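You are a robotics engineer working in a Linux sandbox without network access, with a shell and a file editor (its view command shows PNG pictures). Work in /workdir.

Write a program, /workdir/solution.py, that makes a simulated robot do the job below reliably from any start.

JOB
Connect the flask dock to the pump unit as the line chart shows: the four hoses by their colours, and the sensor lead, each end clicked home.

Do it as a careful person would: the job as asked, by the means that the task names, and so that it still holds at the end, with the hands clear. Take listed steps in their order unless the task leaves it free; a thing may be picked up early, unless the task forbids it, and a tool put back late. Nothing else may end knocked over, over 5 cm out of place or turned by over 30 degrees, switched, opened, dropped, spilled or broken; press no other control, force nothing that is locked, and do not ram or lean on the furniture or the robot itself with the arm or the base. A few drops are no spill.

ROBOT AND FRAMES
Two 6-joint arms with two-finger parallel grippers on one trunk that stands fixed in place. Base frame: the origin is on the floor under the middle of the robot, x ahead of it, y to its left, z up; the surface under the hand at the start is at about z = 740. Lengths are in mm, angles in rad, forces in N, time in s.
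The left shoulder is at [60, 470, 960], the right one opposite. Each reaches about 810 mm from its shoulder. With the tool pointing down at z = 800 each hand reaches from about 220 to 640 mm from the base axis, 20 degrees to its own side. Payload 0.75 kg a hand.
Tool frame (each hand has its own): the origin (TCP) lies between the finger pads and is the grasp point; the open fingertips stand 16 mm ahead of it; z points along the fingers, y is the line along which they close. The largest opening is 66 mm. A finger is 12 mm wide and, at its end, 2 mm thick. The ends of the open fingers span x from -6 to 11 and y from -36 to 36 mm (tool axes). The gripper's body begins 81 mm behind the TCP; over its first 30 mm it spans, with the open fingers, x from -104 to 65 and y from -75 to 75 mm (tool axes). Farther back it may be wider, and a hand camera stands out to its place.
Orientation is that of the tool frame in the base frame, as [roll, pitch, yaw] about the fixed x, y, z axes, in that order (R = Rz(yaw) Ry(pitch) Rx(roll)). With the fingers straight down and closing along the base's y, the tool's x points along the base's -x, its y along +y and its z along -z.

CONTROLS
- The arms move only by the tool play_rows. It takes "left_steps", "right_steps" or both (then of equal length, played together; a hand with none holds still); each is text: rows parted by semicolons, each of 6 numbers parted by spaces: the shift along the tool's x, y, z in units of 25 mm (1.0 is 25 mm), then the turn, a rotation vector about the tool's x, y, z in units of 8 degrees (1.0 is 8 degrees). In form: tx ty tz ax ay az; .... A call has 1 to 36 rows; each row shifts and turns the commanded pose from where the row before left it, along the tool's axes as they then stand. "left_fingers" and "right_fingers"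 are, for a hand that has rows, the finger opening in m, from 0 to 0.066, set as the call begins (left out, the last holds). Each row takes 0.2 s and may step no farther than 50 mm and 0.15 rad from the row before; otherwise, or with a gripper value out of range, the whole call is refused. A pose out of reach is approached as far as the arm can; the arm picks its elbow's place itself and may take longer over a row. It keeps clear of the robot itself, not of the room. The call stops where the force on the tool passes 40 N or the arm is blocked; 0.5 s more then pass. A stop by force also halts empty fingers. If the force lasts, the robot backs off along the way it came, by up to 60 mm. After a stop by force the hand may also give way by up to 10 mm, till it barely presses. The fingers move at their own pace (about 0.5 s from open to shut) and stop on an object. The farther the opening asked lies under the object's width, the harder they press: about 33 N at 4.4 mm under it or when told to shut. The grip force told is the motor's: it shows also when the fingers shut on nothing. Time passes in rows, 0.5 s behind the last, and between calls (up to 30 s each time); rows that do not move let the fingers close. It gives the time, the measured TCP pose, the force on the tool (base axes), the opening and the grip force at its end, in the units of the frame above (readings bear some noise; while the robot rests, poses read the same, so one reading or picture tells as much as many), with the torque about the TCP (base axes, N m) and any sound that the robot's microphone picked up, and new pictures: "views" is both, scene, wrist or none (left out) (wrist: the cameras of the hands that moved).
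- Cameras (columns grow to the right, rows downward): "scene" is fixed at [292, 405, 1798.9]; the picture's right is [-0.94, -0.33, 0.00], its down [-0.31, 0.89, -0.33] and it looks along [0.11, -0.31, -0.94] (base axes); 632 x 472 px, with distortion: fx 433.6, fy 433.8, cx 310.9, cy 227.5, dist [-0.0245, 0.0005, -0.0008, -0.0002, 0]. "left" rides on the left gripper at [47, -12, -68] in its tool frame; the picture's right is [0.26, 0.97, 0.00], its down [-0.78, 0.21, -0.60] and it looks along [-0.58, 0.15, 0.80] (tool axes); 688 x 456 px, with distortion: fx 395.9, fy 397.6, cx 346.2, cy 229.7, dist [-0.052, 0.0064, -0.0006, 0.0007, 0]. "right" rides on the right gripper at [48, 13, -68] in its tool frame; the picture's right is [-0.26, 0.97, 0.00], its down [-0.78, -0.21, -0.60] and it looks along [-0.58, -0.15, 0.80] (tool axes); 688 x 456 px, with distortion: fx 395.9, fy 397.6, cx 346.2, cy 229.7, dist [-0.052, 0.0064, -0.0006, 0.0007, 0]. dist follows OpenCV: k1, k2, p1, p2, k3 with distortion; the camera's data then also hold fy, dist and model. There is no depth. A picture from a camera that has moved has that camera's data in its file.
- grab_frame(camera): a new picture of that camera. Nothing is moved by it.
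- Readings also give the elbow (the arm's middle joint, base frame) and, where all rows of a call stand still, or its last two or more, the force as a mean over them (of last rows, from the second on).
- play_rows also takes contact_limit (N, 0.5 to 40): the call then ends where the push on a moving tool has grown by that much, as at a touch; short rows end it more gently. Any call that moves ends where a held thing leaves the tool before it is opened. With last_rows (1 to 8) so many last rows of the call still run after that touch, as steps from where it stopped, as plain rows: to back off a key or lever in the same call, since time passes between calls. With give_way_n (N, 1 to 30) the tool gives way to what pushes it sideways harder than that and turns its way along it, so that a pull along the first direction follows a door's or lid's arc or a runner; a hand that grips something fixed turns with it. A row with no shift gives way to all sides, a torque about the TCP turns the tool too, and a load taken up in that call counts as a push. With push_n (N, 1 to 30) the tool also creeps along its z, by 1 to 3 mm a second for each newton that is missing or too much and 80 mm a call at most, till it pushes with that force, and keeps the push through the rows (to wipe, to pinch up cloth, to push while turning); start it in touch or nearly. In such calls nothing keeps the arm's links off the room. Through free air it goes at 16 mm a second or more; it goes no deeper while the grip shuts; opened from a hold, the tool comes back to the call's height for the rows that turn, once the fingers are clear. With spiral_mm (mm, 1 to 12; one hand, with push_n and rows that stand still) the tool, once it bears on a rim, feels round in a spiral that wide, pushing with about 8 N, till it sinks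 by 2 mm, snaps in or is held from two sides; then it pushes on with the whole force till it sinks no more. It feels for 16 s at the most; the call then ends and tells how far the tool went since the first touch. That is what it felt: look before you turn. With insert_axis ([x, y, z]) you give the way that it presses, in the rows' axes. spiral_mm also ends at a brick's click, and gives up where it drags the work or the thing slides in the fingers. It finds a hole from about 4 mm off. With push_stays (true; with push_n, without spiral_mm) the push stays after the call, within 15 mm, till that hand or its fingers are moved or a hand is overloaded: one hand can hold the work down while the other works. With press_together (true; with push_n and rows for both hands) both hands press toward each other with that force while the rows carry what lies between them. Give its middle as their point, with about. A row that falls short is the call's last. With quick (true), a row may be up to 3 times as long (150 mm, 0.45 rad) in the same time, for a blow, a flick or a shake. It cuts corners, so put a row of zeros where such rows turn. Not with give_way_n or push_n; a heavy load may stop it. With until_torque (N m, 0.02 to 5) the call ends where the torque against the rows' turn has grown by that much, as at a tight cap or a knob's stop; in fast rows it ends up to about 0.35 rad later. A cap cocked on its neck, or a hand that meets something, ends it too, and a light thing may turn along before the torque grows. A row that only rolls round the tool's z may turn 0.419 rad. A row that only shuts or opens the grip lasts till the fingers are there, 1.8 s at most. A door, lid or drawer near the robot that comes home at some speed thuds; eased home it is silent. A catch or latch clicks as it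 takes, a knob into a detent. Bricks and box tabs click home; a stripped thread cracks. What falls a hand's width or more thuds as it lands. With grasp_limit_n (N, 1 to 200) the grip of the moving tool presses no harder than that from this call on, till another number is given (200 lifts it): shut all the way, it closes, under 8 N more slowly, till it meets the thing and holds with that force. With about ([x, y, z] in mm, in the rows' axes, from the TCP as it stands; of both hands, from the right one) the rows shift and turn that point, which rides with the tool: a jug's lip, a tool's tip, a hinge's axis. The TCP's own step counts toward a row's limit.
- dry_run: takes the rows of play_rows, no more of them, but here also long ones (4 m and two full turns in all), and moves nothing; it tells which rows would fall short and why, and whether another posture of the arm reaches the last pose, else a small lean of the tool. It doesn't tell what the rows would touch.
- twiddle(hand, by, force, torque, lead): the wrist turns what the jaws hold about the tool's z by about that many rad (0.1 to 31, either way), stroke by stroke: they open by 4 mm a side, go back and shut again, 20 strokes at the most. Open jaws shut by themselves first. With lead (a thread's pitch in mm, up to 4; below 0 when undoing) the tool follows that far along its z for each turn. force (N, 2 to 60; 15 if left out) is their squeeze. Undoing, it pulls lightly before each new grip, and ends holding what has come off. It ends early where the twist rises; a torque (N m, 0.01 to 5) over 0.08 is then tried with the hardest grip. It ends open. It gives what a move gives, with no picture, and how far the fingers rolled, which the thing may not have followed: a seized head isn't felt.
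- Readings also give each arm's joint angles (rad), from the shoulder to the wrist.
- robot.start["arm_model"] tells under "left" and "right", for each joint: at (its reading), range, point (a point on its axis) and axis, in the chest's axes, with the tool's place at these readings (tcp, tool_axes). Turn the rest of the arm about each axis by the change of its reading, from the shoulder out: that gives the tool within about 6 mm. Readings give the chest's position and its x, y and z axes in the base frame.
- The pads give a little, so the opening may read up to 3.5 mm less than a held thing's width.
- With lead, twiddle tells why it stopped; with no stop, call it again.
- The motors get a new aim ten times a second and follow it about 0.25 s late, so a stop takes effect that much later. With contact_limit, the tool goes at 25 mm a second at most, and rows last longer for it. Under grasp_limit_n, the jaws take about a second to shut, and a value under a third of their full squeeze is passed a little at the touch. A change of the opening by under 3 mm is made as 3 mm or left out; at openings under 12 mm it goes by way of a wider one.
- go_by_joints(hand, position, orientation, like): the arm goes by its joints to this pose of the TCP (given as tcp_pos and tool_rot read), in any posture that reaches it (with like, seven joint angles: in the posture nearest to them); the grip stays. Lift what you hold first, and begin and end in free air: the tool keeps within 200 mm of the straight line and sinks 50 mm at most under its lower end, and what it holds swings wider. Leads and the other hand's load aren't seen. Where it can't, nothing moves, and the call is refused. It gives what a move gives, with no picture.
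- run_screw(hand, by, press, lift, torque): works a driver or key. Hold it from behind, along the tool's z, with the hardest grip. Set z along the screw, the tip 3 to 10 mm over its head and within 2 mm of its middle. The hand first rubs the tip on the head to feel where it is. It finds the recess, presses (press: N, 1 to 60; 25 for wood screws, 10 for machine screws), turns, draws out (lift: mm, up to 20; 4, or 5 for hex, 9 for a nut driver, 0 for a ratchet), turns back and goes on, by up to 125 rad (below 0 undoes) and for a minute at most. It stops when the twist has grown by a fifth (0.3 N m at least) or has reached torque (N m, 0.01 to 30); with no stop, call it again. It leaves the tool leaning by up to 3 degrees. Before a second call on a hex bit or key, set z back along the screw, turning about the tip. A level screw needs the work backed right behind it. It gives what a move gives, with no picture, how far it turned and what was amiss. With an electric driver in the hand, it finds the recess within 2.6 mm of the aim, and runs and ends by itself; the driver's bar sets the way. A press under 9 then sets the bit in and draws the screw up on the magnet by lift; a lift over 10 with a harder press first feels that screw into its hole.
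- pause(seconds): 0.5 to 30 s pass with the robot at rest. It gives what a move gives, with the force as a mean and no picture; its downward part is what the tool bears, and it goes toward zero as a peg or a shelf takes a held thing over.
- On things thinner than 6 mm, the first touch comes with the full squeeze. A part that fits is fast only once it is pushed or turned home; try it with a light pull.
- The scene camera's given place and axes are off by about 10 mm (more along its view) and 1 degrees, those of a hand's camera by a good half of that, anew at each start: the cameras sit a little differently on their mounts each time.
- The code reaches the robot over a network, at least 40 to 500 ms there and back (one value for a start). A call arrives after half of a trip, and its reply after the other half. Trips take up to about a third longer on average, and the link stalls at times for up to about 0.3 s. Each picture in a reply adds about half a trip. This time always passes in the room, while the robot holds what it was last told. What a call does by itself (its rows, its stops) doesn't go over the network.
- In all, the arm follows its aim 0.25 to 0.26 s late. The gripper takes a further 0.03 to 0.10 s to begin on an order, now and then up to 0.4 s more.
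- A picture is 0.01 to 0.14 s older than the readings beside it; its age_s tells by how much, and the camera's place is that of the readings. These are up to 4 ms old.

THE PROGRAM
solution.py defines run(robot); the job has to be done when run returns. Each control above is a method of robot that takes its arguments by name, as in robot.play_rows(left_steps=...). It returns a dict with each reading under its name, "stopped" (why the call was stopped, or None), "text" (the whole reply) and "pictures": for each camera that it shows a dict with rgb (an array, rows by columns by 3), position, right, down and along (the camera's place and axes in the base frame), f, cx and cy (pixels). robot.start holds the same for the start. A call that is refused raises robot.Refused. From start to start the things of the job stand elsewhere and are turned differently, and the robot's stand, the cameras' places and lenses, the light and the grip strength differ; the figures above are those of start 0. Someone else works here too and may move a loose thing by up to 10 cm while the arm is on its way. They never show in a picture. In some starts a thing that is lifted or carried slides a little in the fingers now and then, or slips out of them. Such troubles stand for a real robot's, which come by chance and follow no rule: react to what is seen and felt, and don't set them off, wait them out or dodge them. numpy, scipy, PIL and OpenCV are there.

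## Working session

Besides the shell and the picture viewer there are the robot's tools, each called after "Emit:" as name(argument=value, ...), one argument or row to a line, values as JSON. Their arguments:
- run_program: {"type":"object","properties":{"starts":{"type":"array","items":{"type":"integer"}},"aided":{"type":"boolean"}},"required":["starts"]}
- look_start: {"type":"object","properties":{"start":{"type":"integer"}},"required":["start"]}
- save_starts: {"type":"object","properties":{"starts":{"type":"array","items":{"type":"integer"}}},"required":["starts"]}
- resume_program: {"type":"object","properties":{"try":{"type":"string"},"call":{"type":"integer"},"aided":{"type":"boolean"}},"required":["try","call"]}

Start 0 reads:
clock: 0.0
left_tcp_pos: [270.8, 105.3, 1074.3]
left_tool_rot: [3.131, -0.004, -3.141]
left_ft_force: [0.2, -0.3, 0.2]
left_moment: [0.0, 0.04, 0.03]
left_opening: 66.1
left_grip_force: 0.0
left_joint angles: [1.047, 0.227, 0.0, 1.225, 0.0, 1.7, 1.047]
left_elbow: [123.0, 361.3, 1238.9]
right_tcp_pos: [320.7, -150.2, 1053.8]
right_tool_rot: [-3.133, -0.005, -3.14]
right_ft_force: [1.2, 0.0, 0.8]
right_moment: [-0.03, -0.02, -0.05]
right_opening: 66.1
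right_grip_force: 0.0
right_joint angles: [0.887, 0.188, 0.0, 1.349, 0.0, 1.614, 0.885]
right_elbow: [133.1, -381.0, 1243.1]
chest position: [-0.0, 0.1, 959.9]
chest axes: [[1.0, 0.0, 0.0], [0.0, 1.0, 0.0], [0.0, 0.0, 1.0]]
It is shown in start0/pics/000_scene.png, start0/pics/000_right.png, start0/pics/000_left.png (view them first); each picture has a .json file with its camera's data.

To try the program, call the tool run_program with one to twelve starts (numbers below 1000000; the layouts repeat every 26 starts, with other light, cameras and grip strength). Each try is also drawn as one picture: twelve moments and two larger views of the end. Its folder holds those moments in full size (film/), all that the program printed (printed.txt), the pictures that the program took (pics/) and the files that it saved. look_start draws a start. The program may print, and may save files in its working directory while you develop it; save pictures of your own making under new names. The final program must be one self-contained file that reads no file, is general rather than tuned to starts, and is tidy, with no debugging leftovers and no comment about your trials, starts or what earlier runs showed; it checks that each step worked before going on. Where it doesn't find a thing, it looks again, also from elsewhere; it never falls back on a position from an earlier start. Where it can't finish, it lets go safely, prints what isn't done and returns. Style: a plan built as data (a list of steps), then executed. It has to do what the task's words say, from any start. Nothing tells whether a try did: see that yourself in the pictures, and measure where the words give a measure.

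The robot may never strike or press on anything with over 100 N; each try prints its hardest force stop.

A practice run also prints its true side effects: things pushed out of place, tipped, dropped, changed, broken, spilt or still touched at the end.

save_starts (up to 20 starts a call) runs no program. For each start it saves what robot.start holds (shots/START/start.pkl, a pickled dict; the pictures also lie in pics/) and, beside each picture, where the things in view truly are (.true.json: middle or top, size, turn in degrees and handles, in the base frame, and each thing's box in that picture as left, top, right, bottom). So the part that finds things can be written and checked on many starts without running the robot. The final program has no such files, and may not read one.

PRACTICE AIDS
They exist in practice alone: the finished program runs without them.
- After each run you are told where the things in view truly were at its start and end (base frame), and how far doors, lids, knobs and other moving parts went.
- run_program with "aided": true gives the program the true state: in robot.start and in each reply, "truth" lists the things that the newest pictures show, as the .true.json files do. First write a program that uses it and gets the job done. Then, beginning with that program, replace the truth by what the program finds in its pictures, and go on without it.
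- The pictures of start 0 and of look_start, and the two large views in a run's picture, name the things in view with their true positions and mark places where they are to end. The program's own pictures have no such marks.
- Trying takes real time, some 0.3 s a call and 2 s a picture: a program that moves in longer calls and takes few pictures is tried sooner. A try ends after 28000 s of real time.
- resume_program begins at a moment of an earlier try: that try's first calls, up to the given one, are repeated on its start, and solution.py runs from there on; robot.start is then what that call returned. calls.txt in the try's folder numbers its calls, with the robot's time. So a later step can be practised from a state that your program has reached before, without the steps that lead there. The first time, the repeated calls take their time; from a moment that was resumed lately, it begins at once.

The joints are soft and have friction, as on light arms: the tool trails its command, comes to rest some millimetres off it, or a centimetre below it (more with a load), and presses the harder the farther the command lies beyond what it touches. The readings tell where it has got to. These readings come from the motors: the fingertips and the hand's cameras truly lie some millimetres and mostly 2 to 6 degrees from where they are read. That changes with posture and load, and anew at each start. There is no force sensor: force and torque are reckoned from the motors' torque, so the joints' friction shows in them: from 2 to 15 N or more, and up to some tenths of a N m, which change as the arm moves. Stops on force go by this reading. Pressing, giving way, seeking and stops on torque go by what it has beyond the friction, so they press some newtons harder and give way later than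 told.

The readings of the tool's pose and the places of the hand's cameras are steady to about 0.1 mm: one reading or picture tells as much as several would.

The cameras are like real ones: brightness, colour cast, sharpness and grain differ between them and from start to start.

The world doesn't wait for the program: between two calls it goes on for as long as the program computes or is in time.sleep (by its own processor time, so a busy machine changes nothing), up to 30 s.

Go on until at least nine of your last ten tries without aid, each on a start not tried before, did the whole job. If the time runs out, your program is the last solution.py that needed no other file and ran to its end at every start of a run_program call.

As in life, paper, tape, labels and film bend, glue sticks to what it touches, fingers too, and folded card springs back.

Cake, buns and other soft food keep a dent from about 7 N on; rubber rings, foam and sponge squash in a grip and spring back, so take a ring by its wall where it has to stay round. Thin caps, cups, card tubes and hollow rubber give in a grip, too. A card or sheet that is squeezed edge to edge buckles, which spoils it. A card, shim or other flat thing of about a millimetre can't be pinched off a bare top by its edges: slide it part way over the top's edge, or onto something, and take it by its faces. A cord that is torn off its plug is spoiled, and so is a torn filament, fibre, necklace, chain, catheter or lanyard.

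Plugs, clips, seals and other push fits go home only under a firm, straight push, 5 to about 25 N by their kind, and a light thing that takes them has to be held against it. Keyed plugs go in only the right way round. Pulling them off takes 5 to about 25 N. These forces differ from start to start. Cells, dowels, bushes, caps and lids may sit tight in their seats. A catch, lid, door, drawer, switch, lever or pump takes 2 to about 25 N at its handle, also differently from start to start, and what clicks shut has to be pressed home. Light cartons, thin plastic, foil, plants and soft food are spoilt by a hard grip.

```bash
cd /workdir; ls -laR . | head -50; cat start0/pics/*.json | head -150; nproc; python3 -c "import cv2, scipy, numpy; print(cv2.__version__, scipy.__version__, numpy.__version__)"
```

```text
.:
total 16
drwxr-xr-x  4 agent agent 4096 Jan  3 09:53 .
drwxr-xr-x 22 root  root  4096 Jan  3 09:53 ..
drwxr-xr-x  2 agent agent 4096 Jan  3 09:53 pics
drwxr-xr-x  3 agent agent 4096 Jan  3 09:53 start0

./pics:
total 8
drwxr-xr-x 2 agent agent 4096 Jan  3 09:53 .
drwxr-xr-x 4 agent agent 4096 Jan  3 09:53 ..

./start0:
total 12
drwxr-xr-x 3 agent agent 4096 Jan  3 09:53 .
drwxr-xr-x 4 agent agent 4096 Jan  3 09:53 ..
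drwxr-xr-x 2 agent agent 4096 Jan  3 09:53 pics

./start0/pics:
total 1240
drwxr-xr-x 2 agent agent   4096 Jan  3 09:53 .
drwxr-xr-x 3 agent agent   4096 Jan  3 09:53 ..
-rw-r--r-- 1 agent agent    273 Jan  1  1970 000_left.json
-rw-r--r-- 1 agent agent 443619 Jan  1  1970 000_left.png
-rw-r--r-- 1 agent agent    277 Jan  1  1970 000_right.json
-rw-r--r-- 1 agent agent 376039 Jan  1  1970 000_right.png
-rw-r--r-- 1 agent agent    275 Jan  1  1970 000_scene.json
-rw-r--r-- 1 agent agent 424021 Jan  1  1970 000_scene.png
{"position": [224.1, 91.9, 1140.6], "right": [-0.2571, 0.9663, 0.0106], "down": [0.7778, 0.2005, 0.5956], "along": [0.5734, 0.1614, -0.8032], "f": 395.9, "cx": 346.2, "cy": 229.7, "fy": 397.6, "dist": [-0.052, 0.0064, -0.0006, 0.0007, 0], "model": "radial", "age_s": 0.039}{"position": [273.0, -136.1, 1122.2], "right": [0.2535, 0.9673, -0.0097], "down": [0.7794, -0.1983, 0.5944], "along": [0.5731, -0.1582, -0.8041], "f": 395.9, "cx": 346.2, "cy": 229.7, "fy": 397.6, "dist": [-0.052, 0.0064, -0.0006, 0.0007, 0], "model": "radial", "age_s": 0.015}{"position": [292.0, 405.0, 1798.9], "right": [-0.9449, -0.3273, 0.0], "down": [-0.3091, 0.8923, -0.3291], "along": [0.1077, -0.311, -0.9443], "f": 433.6, "cx": 310.9, "cy": 227.5, "fy": 433.8, "dist": [-0.0245, 0.0005, -0.0008, -0.0002, 0], "model": "radial", "age_s": 0.02}2
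4.12.0 1.16.1 2.3.5
```

View /workdir/start0/pics/000_scene.png

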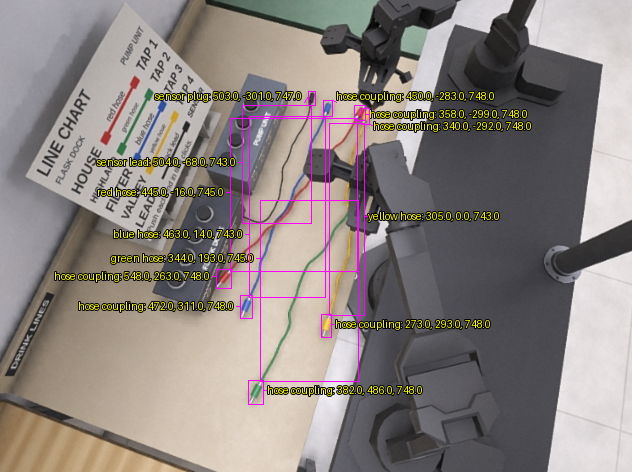

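View /workdir/start0/pics/000_right.png

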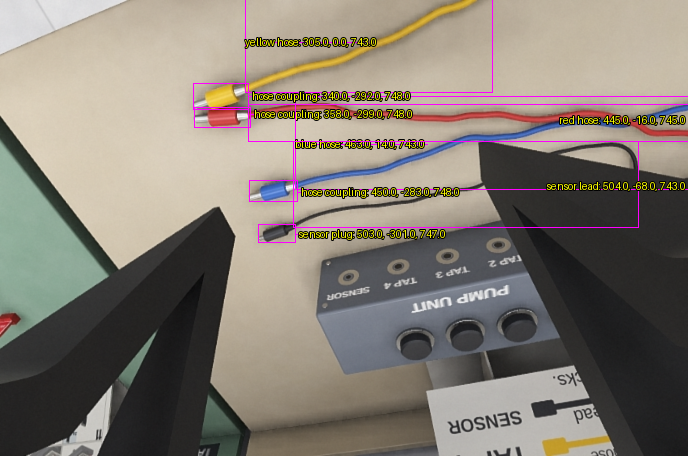

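View /workdir/start0/pics/000_left.png

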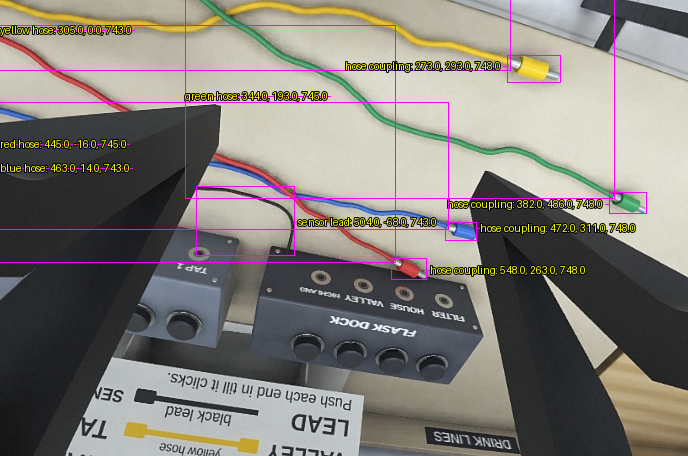

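Emit:
save_starts(
  starts=[0,1,2,3,4,5,6,7,8,9,10,11,12],
)

```text
shots/0: start.pkl, pics/000_scene.true.json, pics/000_right.true.json, pics/000_left.true.json
shots/1: start.pkl, pics/000_scene.true.json, pics/000_right.true.json, pics/000_left.true.json
shots/2: start.pkl, pics/000_scene.true.json, pics/000_right.true.json, pics/000_left.true.json
shots/3: start.pkl, pics/000_scene.true.json, pics/000_right.true.json, pics/000_left.true.json
shots/4: start.pkl, pics/000_scene.true.json, pics/000_right.true.json, pics/000_left.true.json
shots/5: start.pkl, pics/000_scene.true.json, pics/000_right.true.json, pics/000_left.true.json
shots/6: start.pkl, pics/000_scene.true.json, pics/000_right.true.json, pics/000_left.true.json
shots/7: start.pkl, pics/000_scene.true.json, pics/000_right.true.json, pics/000_left.true.json
shots/8: start.pkl, pics/000_scene.true.json, pics/000_right.true.json, pics/000_left.true.json
shots/9: start.pkl, pics/000_scene.true.json, pics/000_right.true.json, pics/000_left.true.json
shots/10: start.pkl, pics/000_scene.true.json, pics/000_right.true.json, pics/000_left.true.json
shots/11: start.pkl, pics/000_scene.true.json, pics/000_right.true.json, pics/000_left.true.json
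shots/12: start.pkl, pics/000_scene.true.json, pics/000_right.true.json, pics/000_left.true.json
```

Emit:
look_start(
  start=1,
)

```text
clock: 0.0
left_tcp_pos: [331.5, 126.4, 1030.7]
left_tool_rot: [3.131, -0.007, -3.141]
left_ft_force: [-0.9, -0.5, 0.6]
left_moment: [0.02, -0.05, -0.01]
left_opening: 65.9
left_grip_force: 0.0
left_joint angles: [0.902, 0.281, 0.0, 1.295, 0.0, 1.58, 0.902]
left_elbow: [147.0, 360.0, 1232.0]
right_tcp_pos: [309.9, -172.0, 1100.9]
right_tool_rot: [-3.133, -0.007, -3.14]
right_ft_force: [-0.5, 0.2, -0.2]
right_moment: [0.02, -0.01, -0.01]
right_opening: 65.9
right_grip_force: 0.0
right_joint angles: [0.873, 0.122, 0.0, 1.281, 0.0, 1.751, 0.871]
right_elbow: [121.0, -397.0, 1251.0]
chest position: [-0.0, -0.0, 960.0]
chest axes: [[1.0, 0.0, 0.0], [0.0, 1.0, 0.0], [0.0, 0.0, 1.0]]
pictures: runs/002_start1/pics/000_scene.png, runs/002_start1/pics/000_right.png, runs/002_start1/pics/000_left.png
```

Emit:
save_starts(
  starts=[13,14,15,16,17,18,19,20,21,22,23,24,25],
)

```text
shots/13: start.pkl, pics/000_scene.true.json, pics/000_right.true.json, pics/000_left.true.json
shots/14: start.pkl, pics/000_scene.true.json, pics/000_right.true.json, pics/000_left.true.json
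shots/15: start.pkl, pics/000_scene.true.json, pics/000_right.true.json, pics/000_left.true.json
shots/16: start.pkl, pics/000_scene.true.json, pics/000_right.true.json, pics/000_left.true.json
shots/17: start.pkl, pics/000_scene.true.json, pics/000_right.true.json, pics/000_left.true.json
shots/18: start.pkl, pics/000_scene.true.json, pics/000_right.true.json, pics/000_left.true.json
shots/19: start.pkl, pics/000_scene.true.json, pics/000_right.true.json, pics/000_left.true.json
shots/20: start.pkl, pics/000_scene.true.json, pics/000_right.true.json, pics/000_left.true.json
shots/21: start.pkl, pics/000_scene.true.json, pics/000_right.true.json, pics/000_left.true.json
shots/22: start.pkl, pics/000_scene.true.json, pics/000_right.true.json, pics/000_left.true.json
shots/23: start.pkl, pics/000_scene.true.json, pics/000_right.true.json, pics/000_left.true.json
shots/24: start.pkl, pics/000_scene.true.json, pics/000_right.true.json, pics/000_left.true.json
shots/25: start.pkl, pics/000_scene.true.json, pics/000_right.true.json, pics/000_left.true.json
```

```bash
cd /workdir; ls shots/0 shots/0/pics; cat shots/0/pics/000_scene.true.json; python3 -c "
import pickle
s=pickle.load(open('shots/0/start.pkl','rb'))
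for k,v in s.items():
    if k=='pictures':
        for c,p in v.items():
            print(c,{kk:(vv.shape if hasattr(vv,'shape') and kk=='rgb' else vv) for kk,vv in p.items()})
    else: print(k,repr(v))
"
```

```text
shots/0:
pics
start.pkl

shots/0/pics:
000_left.json
000_left.png
000_left.true.json
000_right.json
000_right.png
000_right.true.json
000_scene.json
000_scene.png
000_scene.true.json
{"time_s": 0.0, "things": [{"name": "red hose", "centre": [445.0, -16.0, 745.0], "corners": [[364.0, -275.0, 748.0], [364.0, -275.0, 748.0], [540.0, 239.0, 748.0], [540.0, 239.0, 748.0]], "top_z": 749.0, "box": [230, 118, 357, 271]}, {"name": "hose coupling", "centre": [548.0, 263.0, 748.0], "size": [17.0, 17.0, 54.0], "yaw": 162.0, "tilt": 90, "foot_top_z": [739.0, 758.0], "box": [216, 269, 231, 288]}, {"name": "hose coupling", "centre": [358.0, -299.0, 748.0], "size": [17.0, 17.0, 54.0], "yaw": -13.0, "tilt": 90, "foot_top_z": [739.0, 758.0], "box": [354, 105, 365, 120]}, {"name": "green hose", "centre": [344.0, 193.0, 745.0], "corners": [[272.0, -67.0, 751.0], [272.0, -67.0, 751.0], [378.0, 461.0, 748.0], [378.0, 461.0, 748.0]], "top_z": 751.0, "box": [260, 200, 358, 381]}, {"name": "hose coupling", "centre": [382.0, 486.0, 748.0], "size": [17.0, 17.0, 54.0], "yaw": -9.0, "tilt": 90, "foot_top_z": [740.0, 757.0], "box": [248, 380, 263, 404]}, {"name": "blue hose", "centre": [463.0, 14.0, 743.0], "corners": [[450.0, -258.0, 748.0], [450.0, -258.0, 748.0], [471.0, 286.0, 748.0], [471.0, 286.0, 748.0]], "top_z": 748.0, "box": [249, 116, 325, 297]}, {"name": "hose coupling", "centre": [472.0, 311.0, 748.0], "size": [17.0, 17.0, 54.0], "yaw": 179.0, "tilt": 90, "foot_top_z": [740.0, 757.0], "box": [240, 295, 252, 318]}, {"name": "hose coupling", "centre": [450.0, -283.0, 748.0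], "size": [17.0, 17.0, 54.0], "yaw": -178.0, "tilt": 90, "foot_top_z": [740.0, 757.0], "box": [323, 100, 332, 116]}, {"name": "yellow hose", "centre": [305.0, 0.0, 743.0], "corners": [[273.0, 268.0, 748.0], [340.0, -267.0, 749.0], [340.0, -267.0, 749.0], [273.0, 268.0, 748.0]], "top_z": 749.0, "box": [329, 123, 364, 315]}, {"name": "hose coupling", "centre": [273.0, 293.0, 748.0], "size": [17.0, 17.0, 54.0], "yaw": -170.0, "tilt": 90, "foot_top_z": [740.0, 757.0], "box": [321, 314, 331, 337]}, {"name": "hose coupling", "centre": [340.0, -292.0, 748.0], "size": [17.0, 17.0, 54.0], "yaw": -1.0, "tilt": 90, "foot_top_z": [740.0, 757.0], "box": [361, 108, 369, 124]}, {"name": "sensor lead", "centre": [504.0, -68.0, 743.0], "corners": [[500.0, -279.0, 747.0], [500.0, -279.0, 747.0], [560.0, 98.0, 754.0], [509.0, 93.0, 743.0]], "top_z": 754.0, "box": [242, 105, 311, 223]}, {"name": "sensor plug", "centre": [503.0, -301.0, 747.0], "size": [14.0, 14.0, 48.0], "yaw": -174.0, "tilt": 90, "foot_top_z": [740.0, 754.0], "box": [308, 91, 315, 105]}]}stopped None
text 'clock: 0.0\nleft_tcp_pos: [270.8, 105.3, 1074.3]\nleft_tool_rot: [3.131, -0.004, -3.141]\nleft_ft_force: [0.2, -0.3, 0.2]\nleft_moment: [0.0, 0.04, 0.03]\nleft_opening: 66.1\nleft_grip_force: 0.0\nleft_joint angles: [1.047, 0.227, 0.0, 1.225, 0.0, 1.7, 1.047]\nleft_elbow: [123.0, 361.3, 1238.9]\nright_tcp_pos: [320.7, -150.2, 1053.8]\nright_tool_rot: [-3.133, -0.005, -3.14]\nright_ft_force: [1.2, 0.0, 0.8]\nright_moment: [-0.03, -0.02, -0.05]\nright_opening: 66.1\nright_grip_force: 0.0\nright_joint angles: [0.887, 0.188, 0.0, 1.349, 0.0, 1.614, 0.885]\nright_elbow: [133.1, -381.0, 1243.1]\nchest position: [-0.0, 0.1, 959.9]\nchest axes: [[1.0, 0.0, 0.0], [0.0, 1.0, 0.0], [0.0, 0.0, 1.0]]'
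clock 0.0
left_tcp_pos [270.8, 105.3, 1074.3]
left_tool_rot [3.131, -0.004, -3.141]
left_ft_force [0.2, -0.3, 0.2]
left_moment [0.0, 0.04, 0.03]
left_opening 66.1
left_grip_force 0.0
left_joint angles [1.047, 0.227, 0.0, 1.225, 0.0, 1.7, 1.047]
left_elbow [123.0, 361.3, 1238.9]
right_tcp_pos [320.7, -150.2, 1053.8]
right_tool_rot [-3.133, -0.005, -3.14]
right_ft_force [1.2, 0.0, 0.8]
right_moment [-0.03, -0.02, -0.05]
right_opening 66.1
right_grip_force 0.0
right_joint angles [0.887, 0.188, 0.0, 1.349, 0.0, 1.614, 0.885]
right_elbow [133.1, -381.0, 1243.1]
chest position [-0.0, 0.1, 959.9]
chest axes [[1.0, 0.0, 0.0], [0.0, 1.0, 0.0], [0.0, 0.0, 1.0]]
scene {'position': array([ 292. ,  405. , 1798.9]), 'right': array([-0.9449, -0.3273,  0.    ]), 'down': array([-0.3091,  0.8923, -0.3291]), 'along': array([ 0.1077, -0.311 , -0.9443]), 'f': 433.6, 'cx': 310.9, 'cy': 227.5, 'fy': 433.8, 'dist': array([-0.0245,  0.0005, -0.0008, -0.0002,  0.    ]), 'model': 'radial', 'age_s': 0.02, 'rgb': (472, 632, 3)}
right {'position': array([ 273. , -136.1, 1122.2]), 'right': array([ 0.2535,  0.9673, -0.0097]), 'down': array([ 0.7794, -0.1983,  0.5944]), 'along': array([ 0.5731, -0.1582, -0.8041]), 'f': 395.9, 'cx': 346.2, 'cy': 229.7, 'fy': 397.6, 'dist': array([-0.052 ,  0.0064, -0.0006,  0.0007,  0.    ]), 'model': 'radial', 'age_s': 0.015, 'rgb': (456, 688, 3)}
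left {'position': array([ 224.1,   91.9, 1140.6]), 'right': array([-0.2571,  0.9663,  0.0106]), 'down': array([0.7778, 0.2005, 0.5956]), 'along': array([ 0.5734,  0.1614, -0.8032]), 'f': 395.9, 'cx': 346.2, 'cy': 229.7, 'fy': 397.6, 'dist': array([-0.052 ,  0.0064, -0.0006,  0.0007,  0.    ]), 'model': 'radial', 'age_s': 0.039, 'rgb': (456, 688, 3)}
arm_model {'left': {'at': [1.04755, 0.22742, 0.0, 1.2254, -0.00087, 1.69995, 1.04667], 'range': [[-3.05433, 3.05433], [-1.81514, 1.22173], [0.0, 0.0], [0.03491, 3.10669], [-3.05433, 3.05433], [-1.8326, 2.19911], [-3.05433, 3.05433]], 'point': [[60.0, 470.0, -48.0], [60.0, 470.0, 0.0], [60.0, 470.0, 0.0], [122.8, 361.2, 278.9], [222.0, 189.1, 302.4], [271.6, 103.1, 314.2], [271.1, 104.2, 209.4]], 'axis': [[0.0, 0.0, -1.0], [0.8662, 0.4997, 0.0], [0.0, 0.0, 0.0], [0.8662, 0.4997, 0.0], [-0.4962, 0.8602, -0.1177], [0.8662, 0.4998, 0.0008], [0.0049, -0.0101, 0.9999]], 'slides': [False, False, False, False, False, False, False], 'tcp': [270.7, 105.1, 114.4], 'tool_axes': [[-1.0, -0.0001, 0.0041], [0.0, 0.9999, 0.0101], [-0.0041, 0.0101, -0.9999]]}, 'right': {'at': [0.88698, 0.18884, 0.0, 1.34862, -0.0007, 1.61478, 0.88471], 'range': [[-3.05433, 3.05433], [-1.81514, 1.22173], [0.0, 0.0], [0.03491, 3.10669], [-3.05433, 3.05433], [-1.8326, 2.19911], [-3.05433, 3.05433]], 'point': [[60.0, -470.0, -48.1], [60.0, -470.0, 0.0], [60.0, -470.0, 0.0], [132.5, -381.0, 283.5], [258.8, -226.0, 290.2], [321.9, -148.6, 293.5], [321.3, -149.5, 188.8]], 'axis': [[0.0, 0.0, 1.0], [-0.7752, 0.6317, 0.0], [0.0, 0.0, 0.0], [-0.7752, 0.6317, 0.0], [0.6313, 0.7748, 0.0334], [-0.7752, 0.6317, -0.0007], [-0.0061, -0.0086, -0.9999]], 'slides': [False, False, False, False, False, False, False], 'tcp': [320.8, -150.3, 93.8], 'tool_axes': [[-1.0, -0.0014, 0.0053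], [-0.0015, 1.0, -0.0086], [-0.0053, -0.0086, -0.9999]]}}
```

```bash
cd /workdir; mkdir -p view; python3 -c "
import cv2, numpy as np
for g in range(0,26,6):
    ims=[cv2.imread(f'shots/{i}/pics/000_scene.png') for i in range(g,min(g+6,26))]
    print([im.shape for im in ims])
    ims=[cv2.resize(im,(632,472)) for im in ims]
    for i,im in enumerate(ims): cv2.putText(im,str(g+i),(5,25),0,0.9,(0,0,255),2)
    while len(ims)<6: ims.append(np.zeros_like(ims[0]))
    cv2.imwrite(f'view/sc{g}.png',np.vstack([np.hstack(ims[:3]),np.hstack(ims[3:])]))
"
```

```text
[(472, 632, 3), (472, 632, 3), (472, 632, 3), (472, 632, 3), (472, 632, 3), (472, 632, 3)]
[(472, 632, 3), (472, 632, 3), (472, 632, 3), (472, 632, 3), (472, 632, 3), (472, 632, 3)]
[(472, 632, 3), (472, 632, 3), (472, 632, 3), (472, 632, 3), (472, 632, 3), (472, 632, 3)]
[(472, 632, 3), (472, 632, 3), (472, 632, 3), (472, 632, 3), (472, 632, 3), (472, 632, 3)]
[(472, 632, 3), (472, 632, 3)]
```

View /workdir/view/sc0.png

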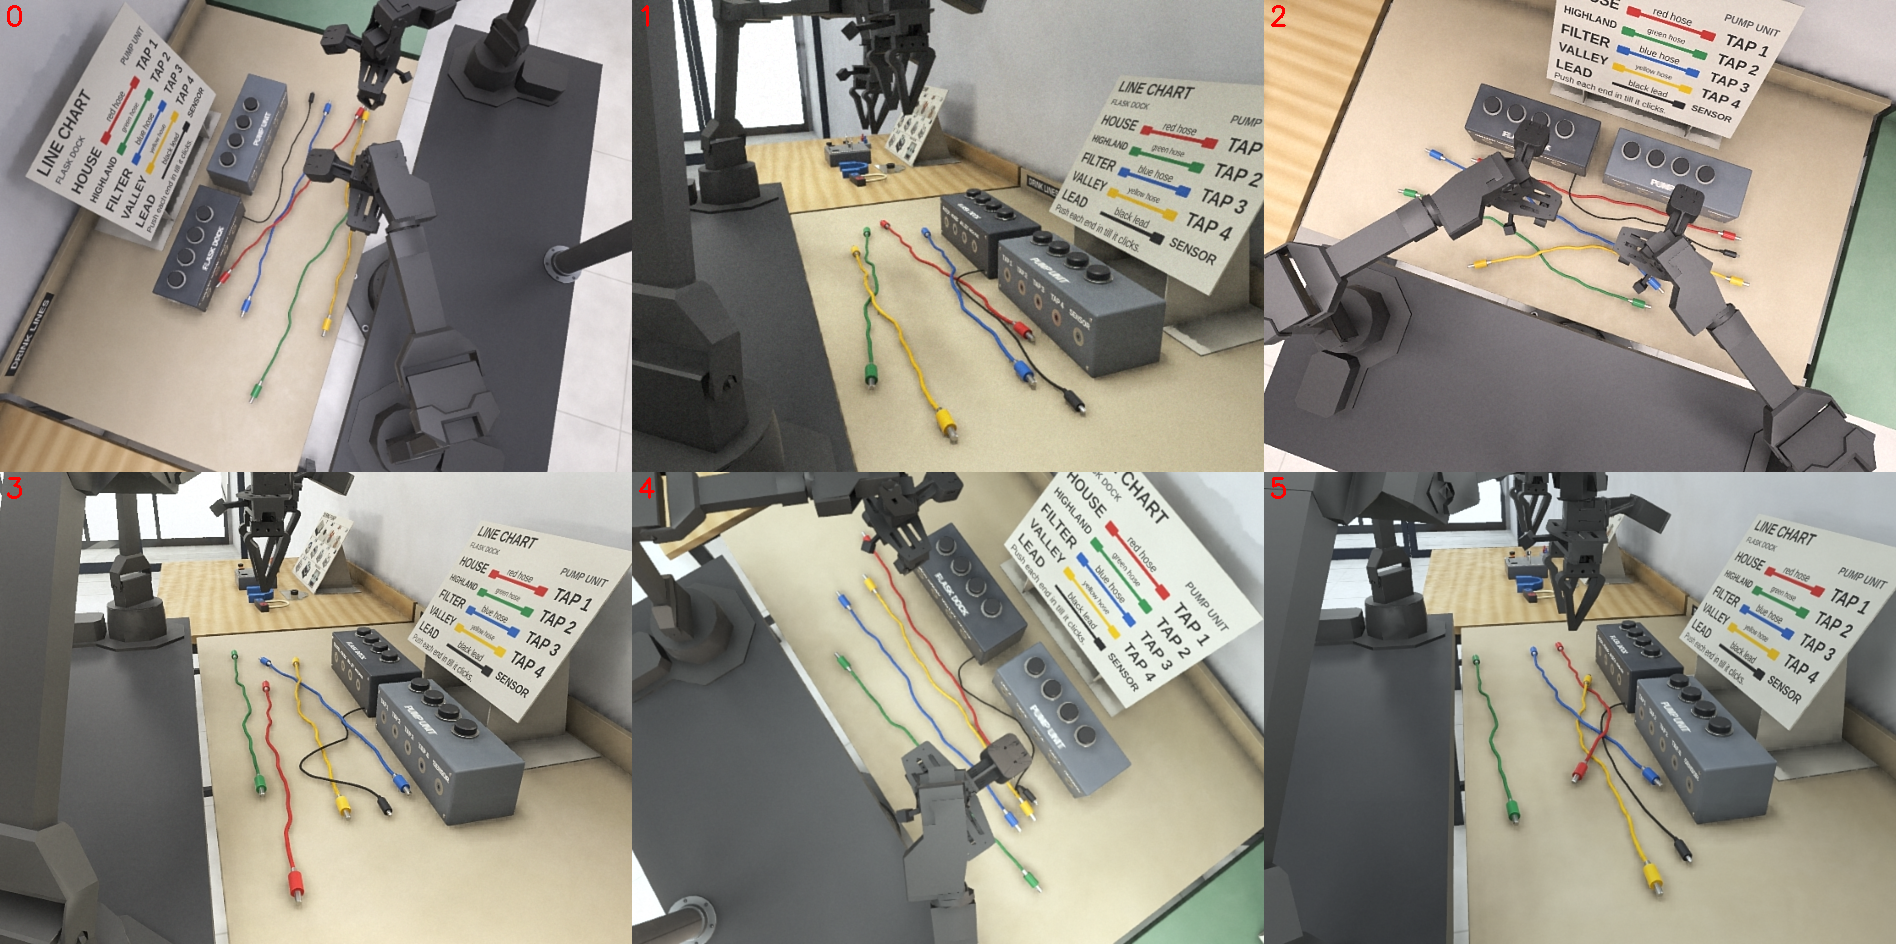

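View /workdir/view/sc6.png

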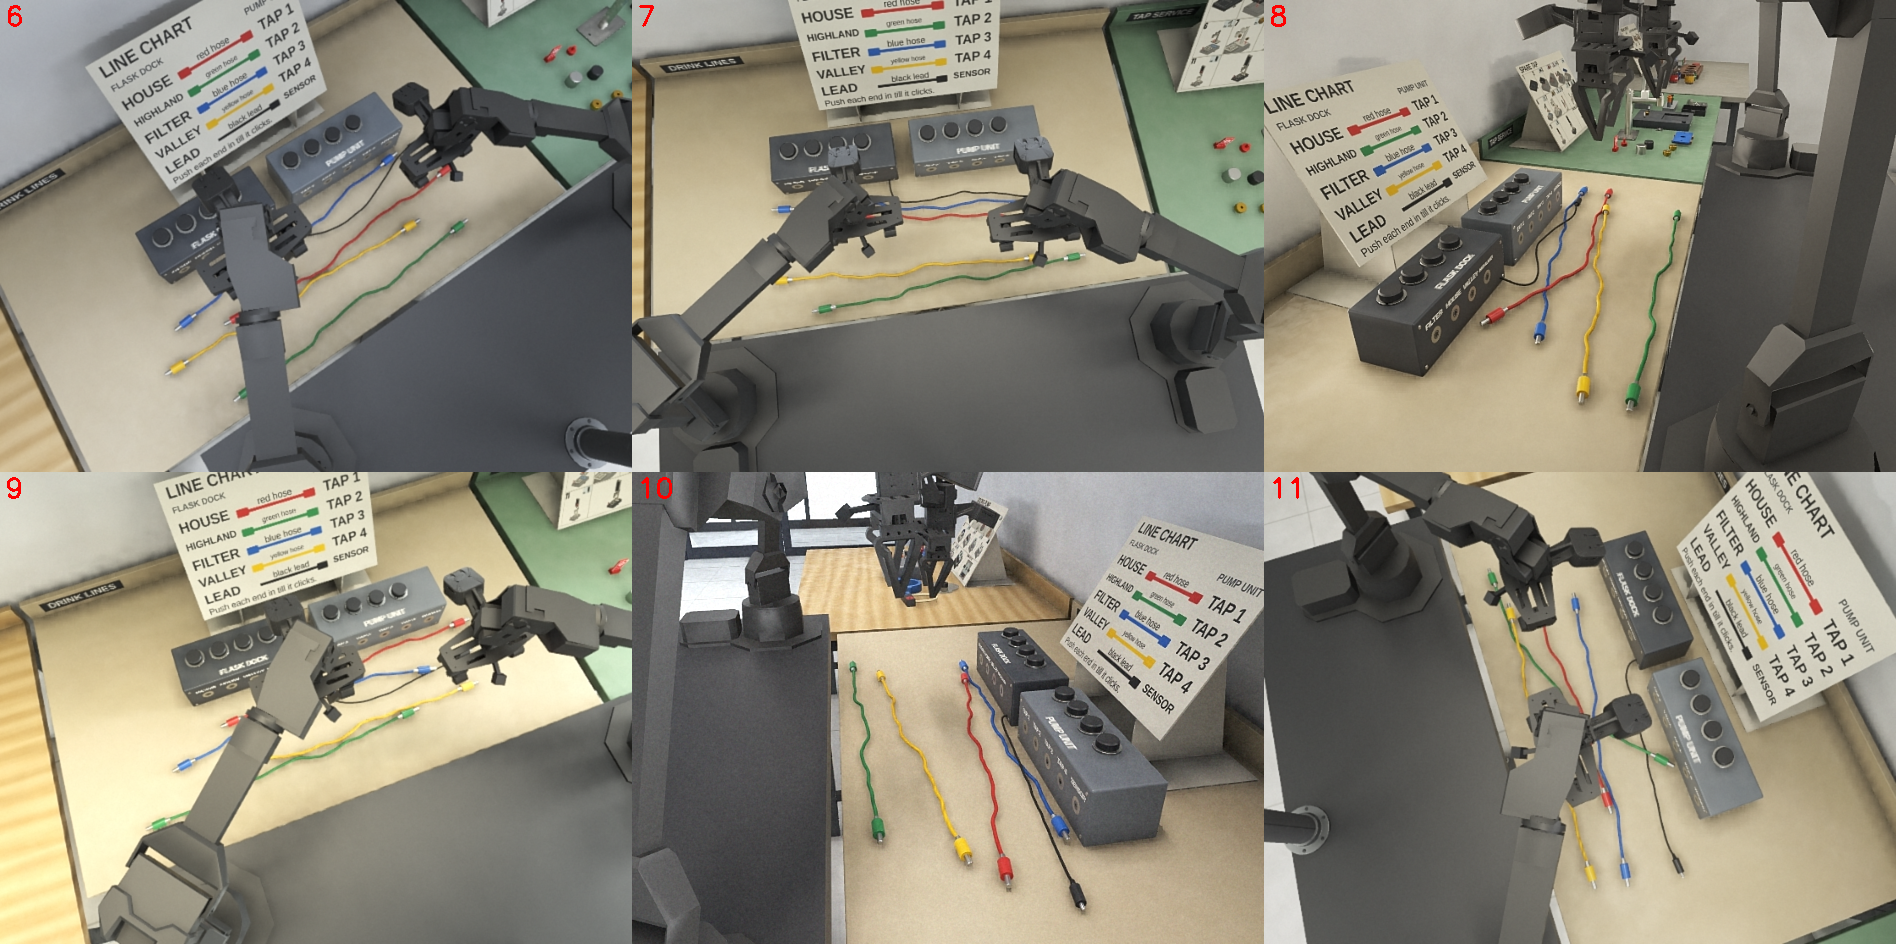

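View /workdir/view/sc12.png

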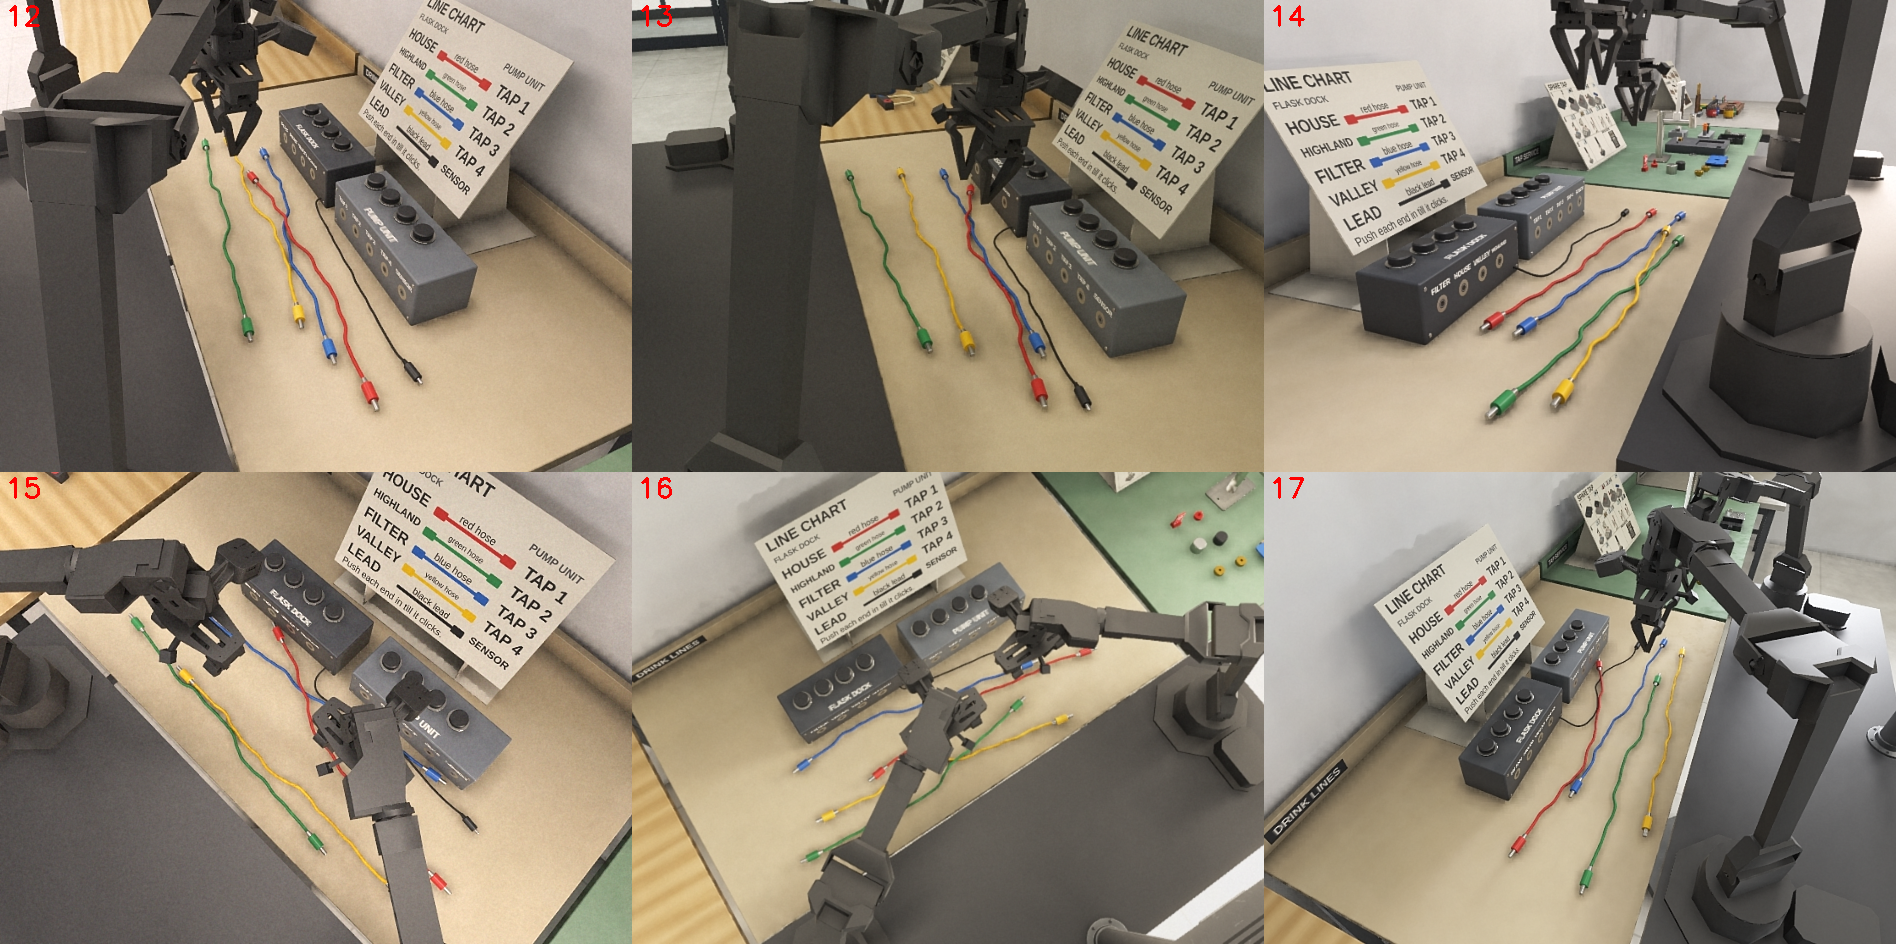

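View /workdir/view/sc18.png

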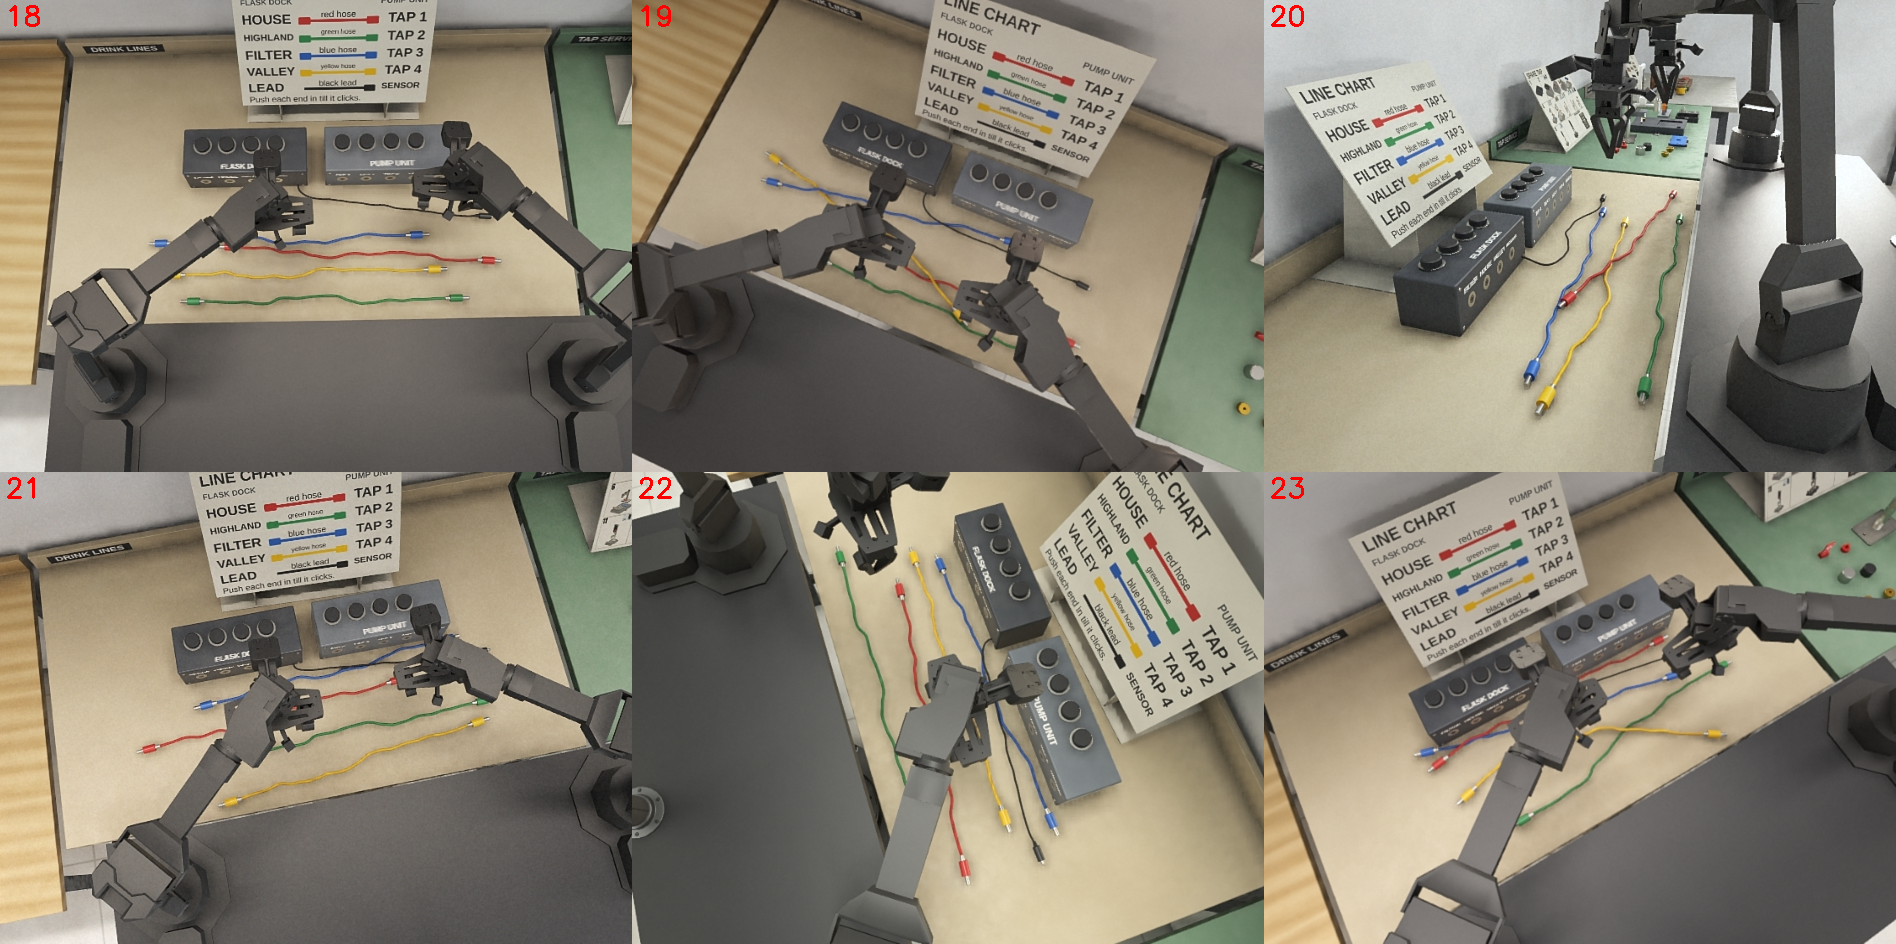

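```bash
cd /workdir; python3 -c "
import cv2, numpy as np
ims=[]
for i in range(26):
    im=cv2.imread(f'shots/{i}/pics/000_left.png')
    im=im[::-1,::-1].copy()[:300,60:580]
    im=np.ascontiguousarray(im)
    cv2.putText(im,str(i),(5,25),0,0.9,(0,0,255),2)
    ims.append(im)
while len(ims)<32: ims.append(np.zeros_like(ims[0]))
cv2.imwrite('view/l0.png',np.vstack([np.hstack(ims[k:k+4]) for k in range(0,16,4)]))
cv2.imwrite('view/l1.png',np.vstack([np.hstack(ims[k:k+4]) for k in range(16,28,4)]))
"
```

```text
(no output)
```

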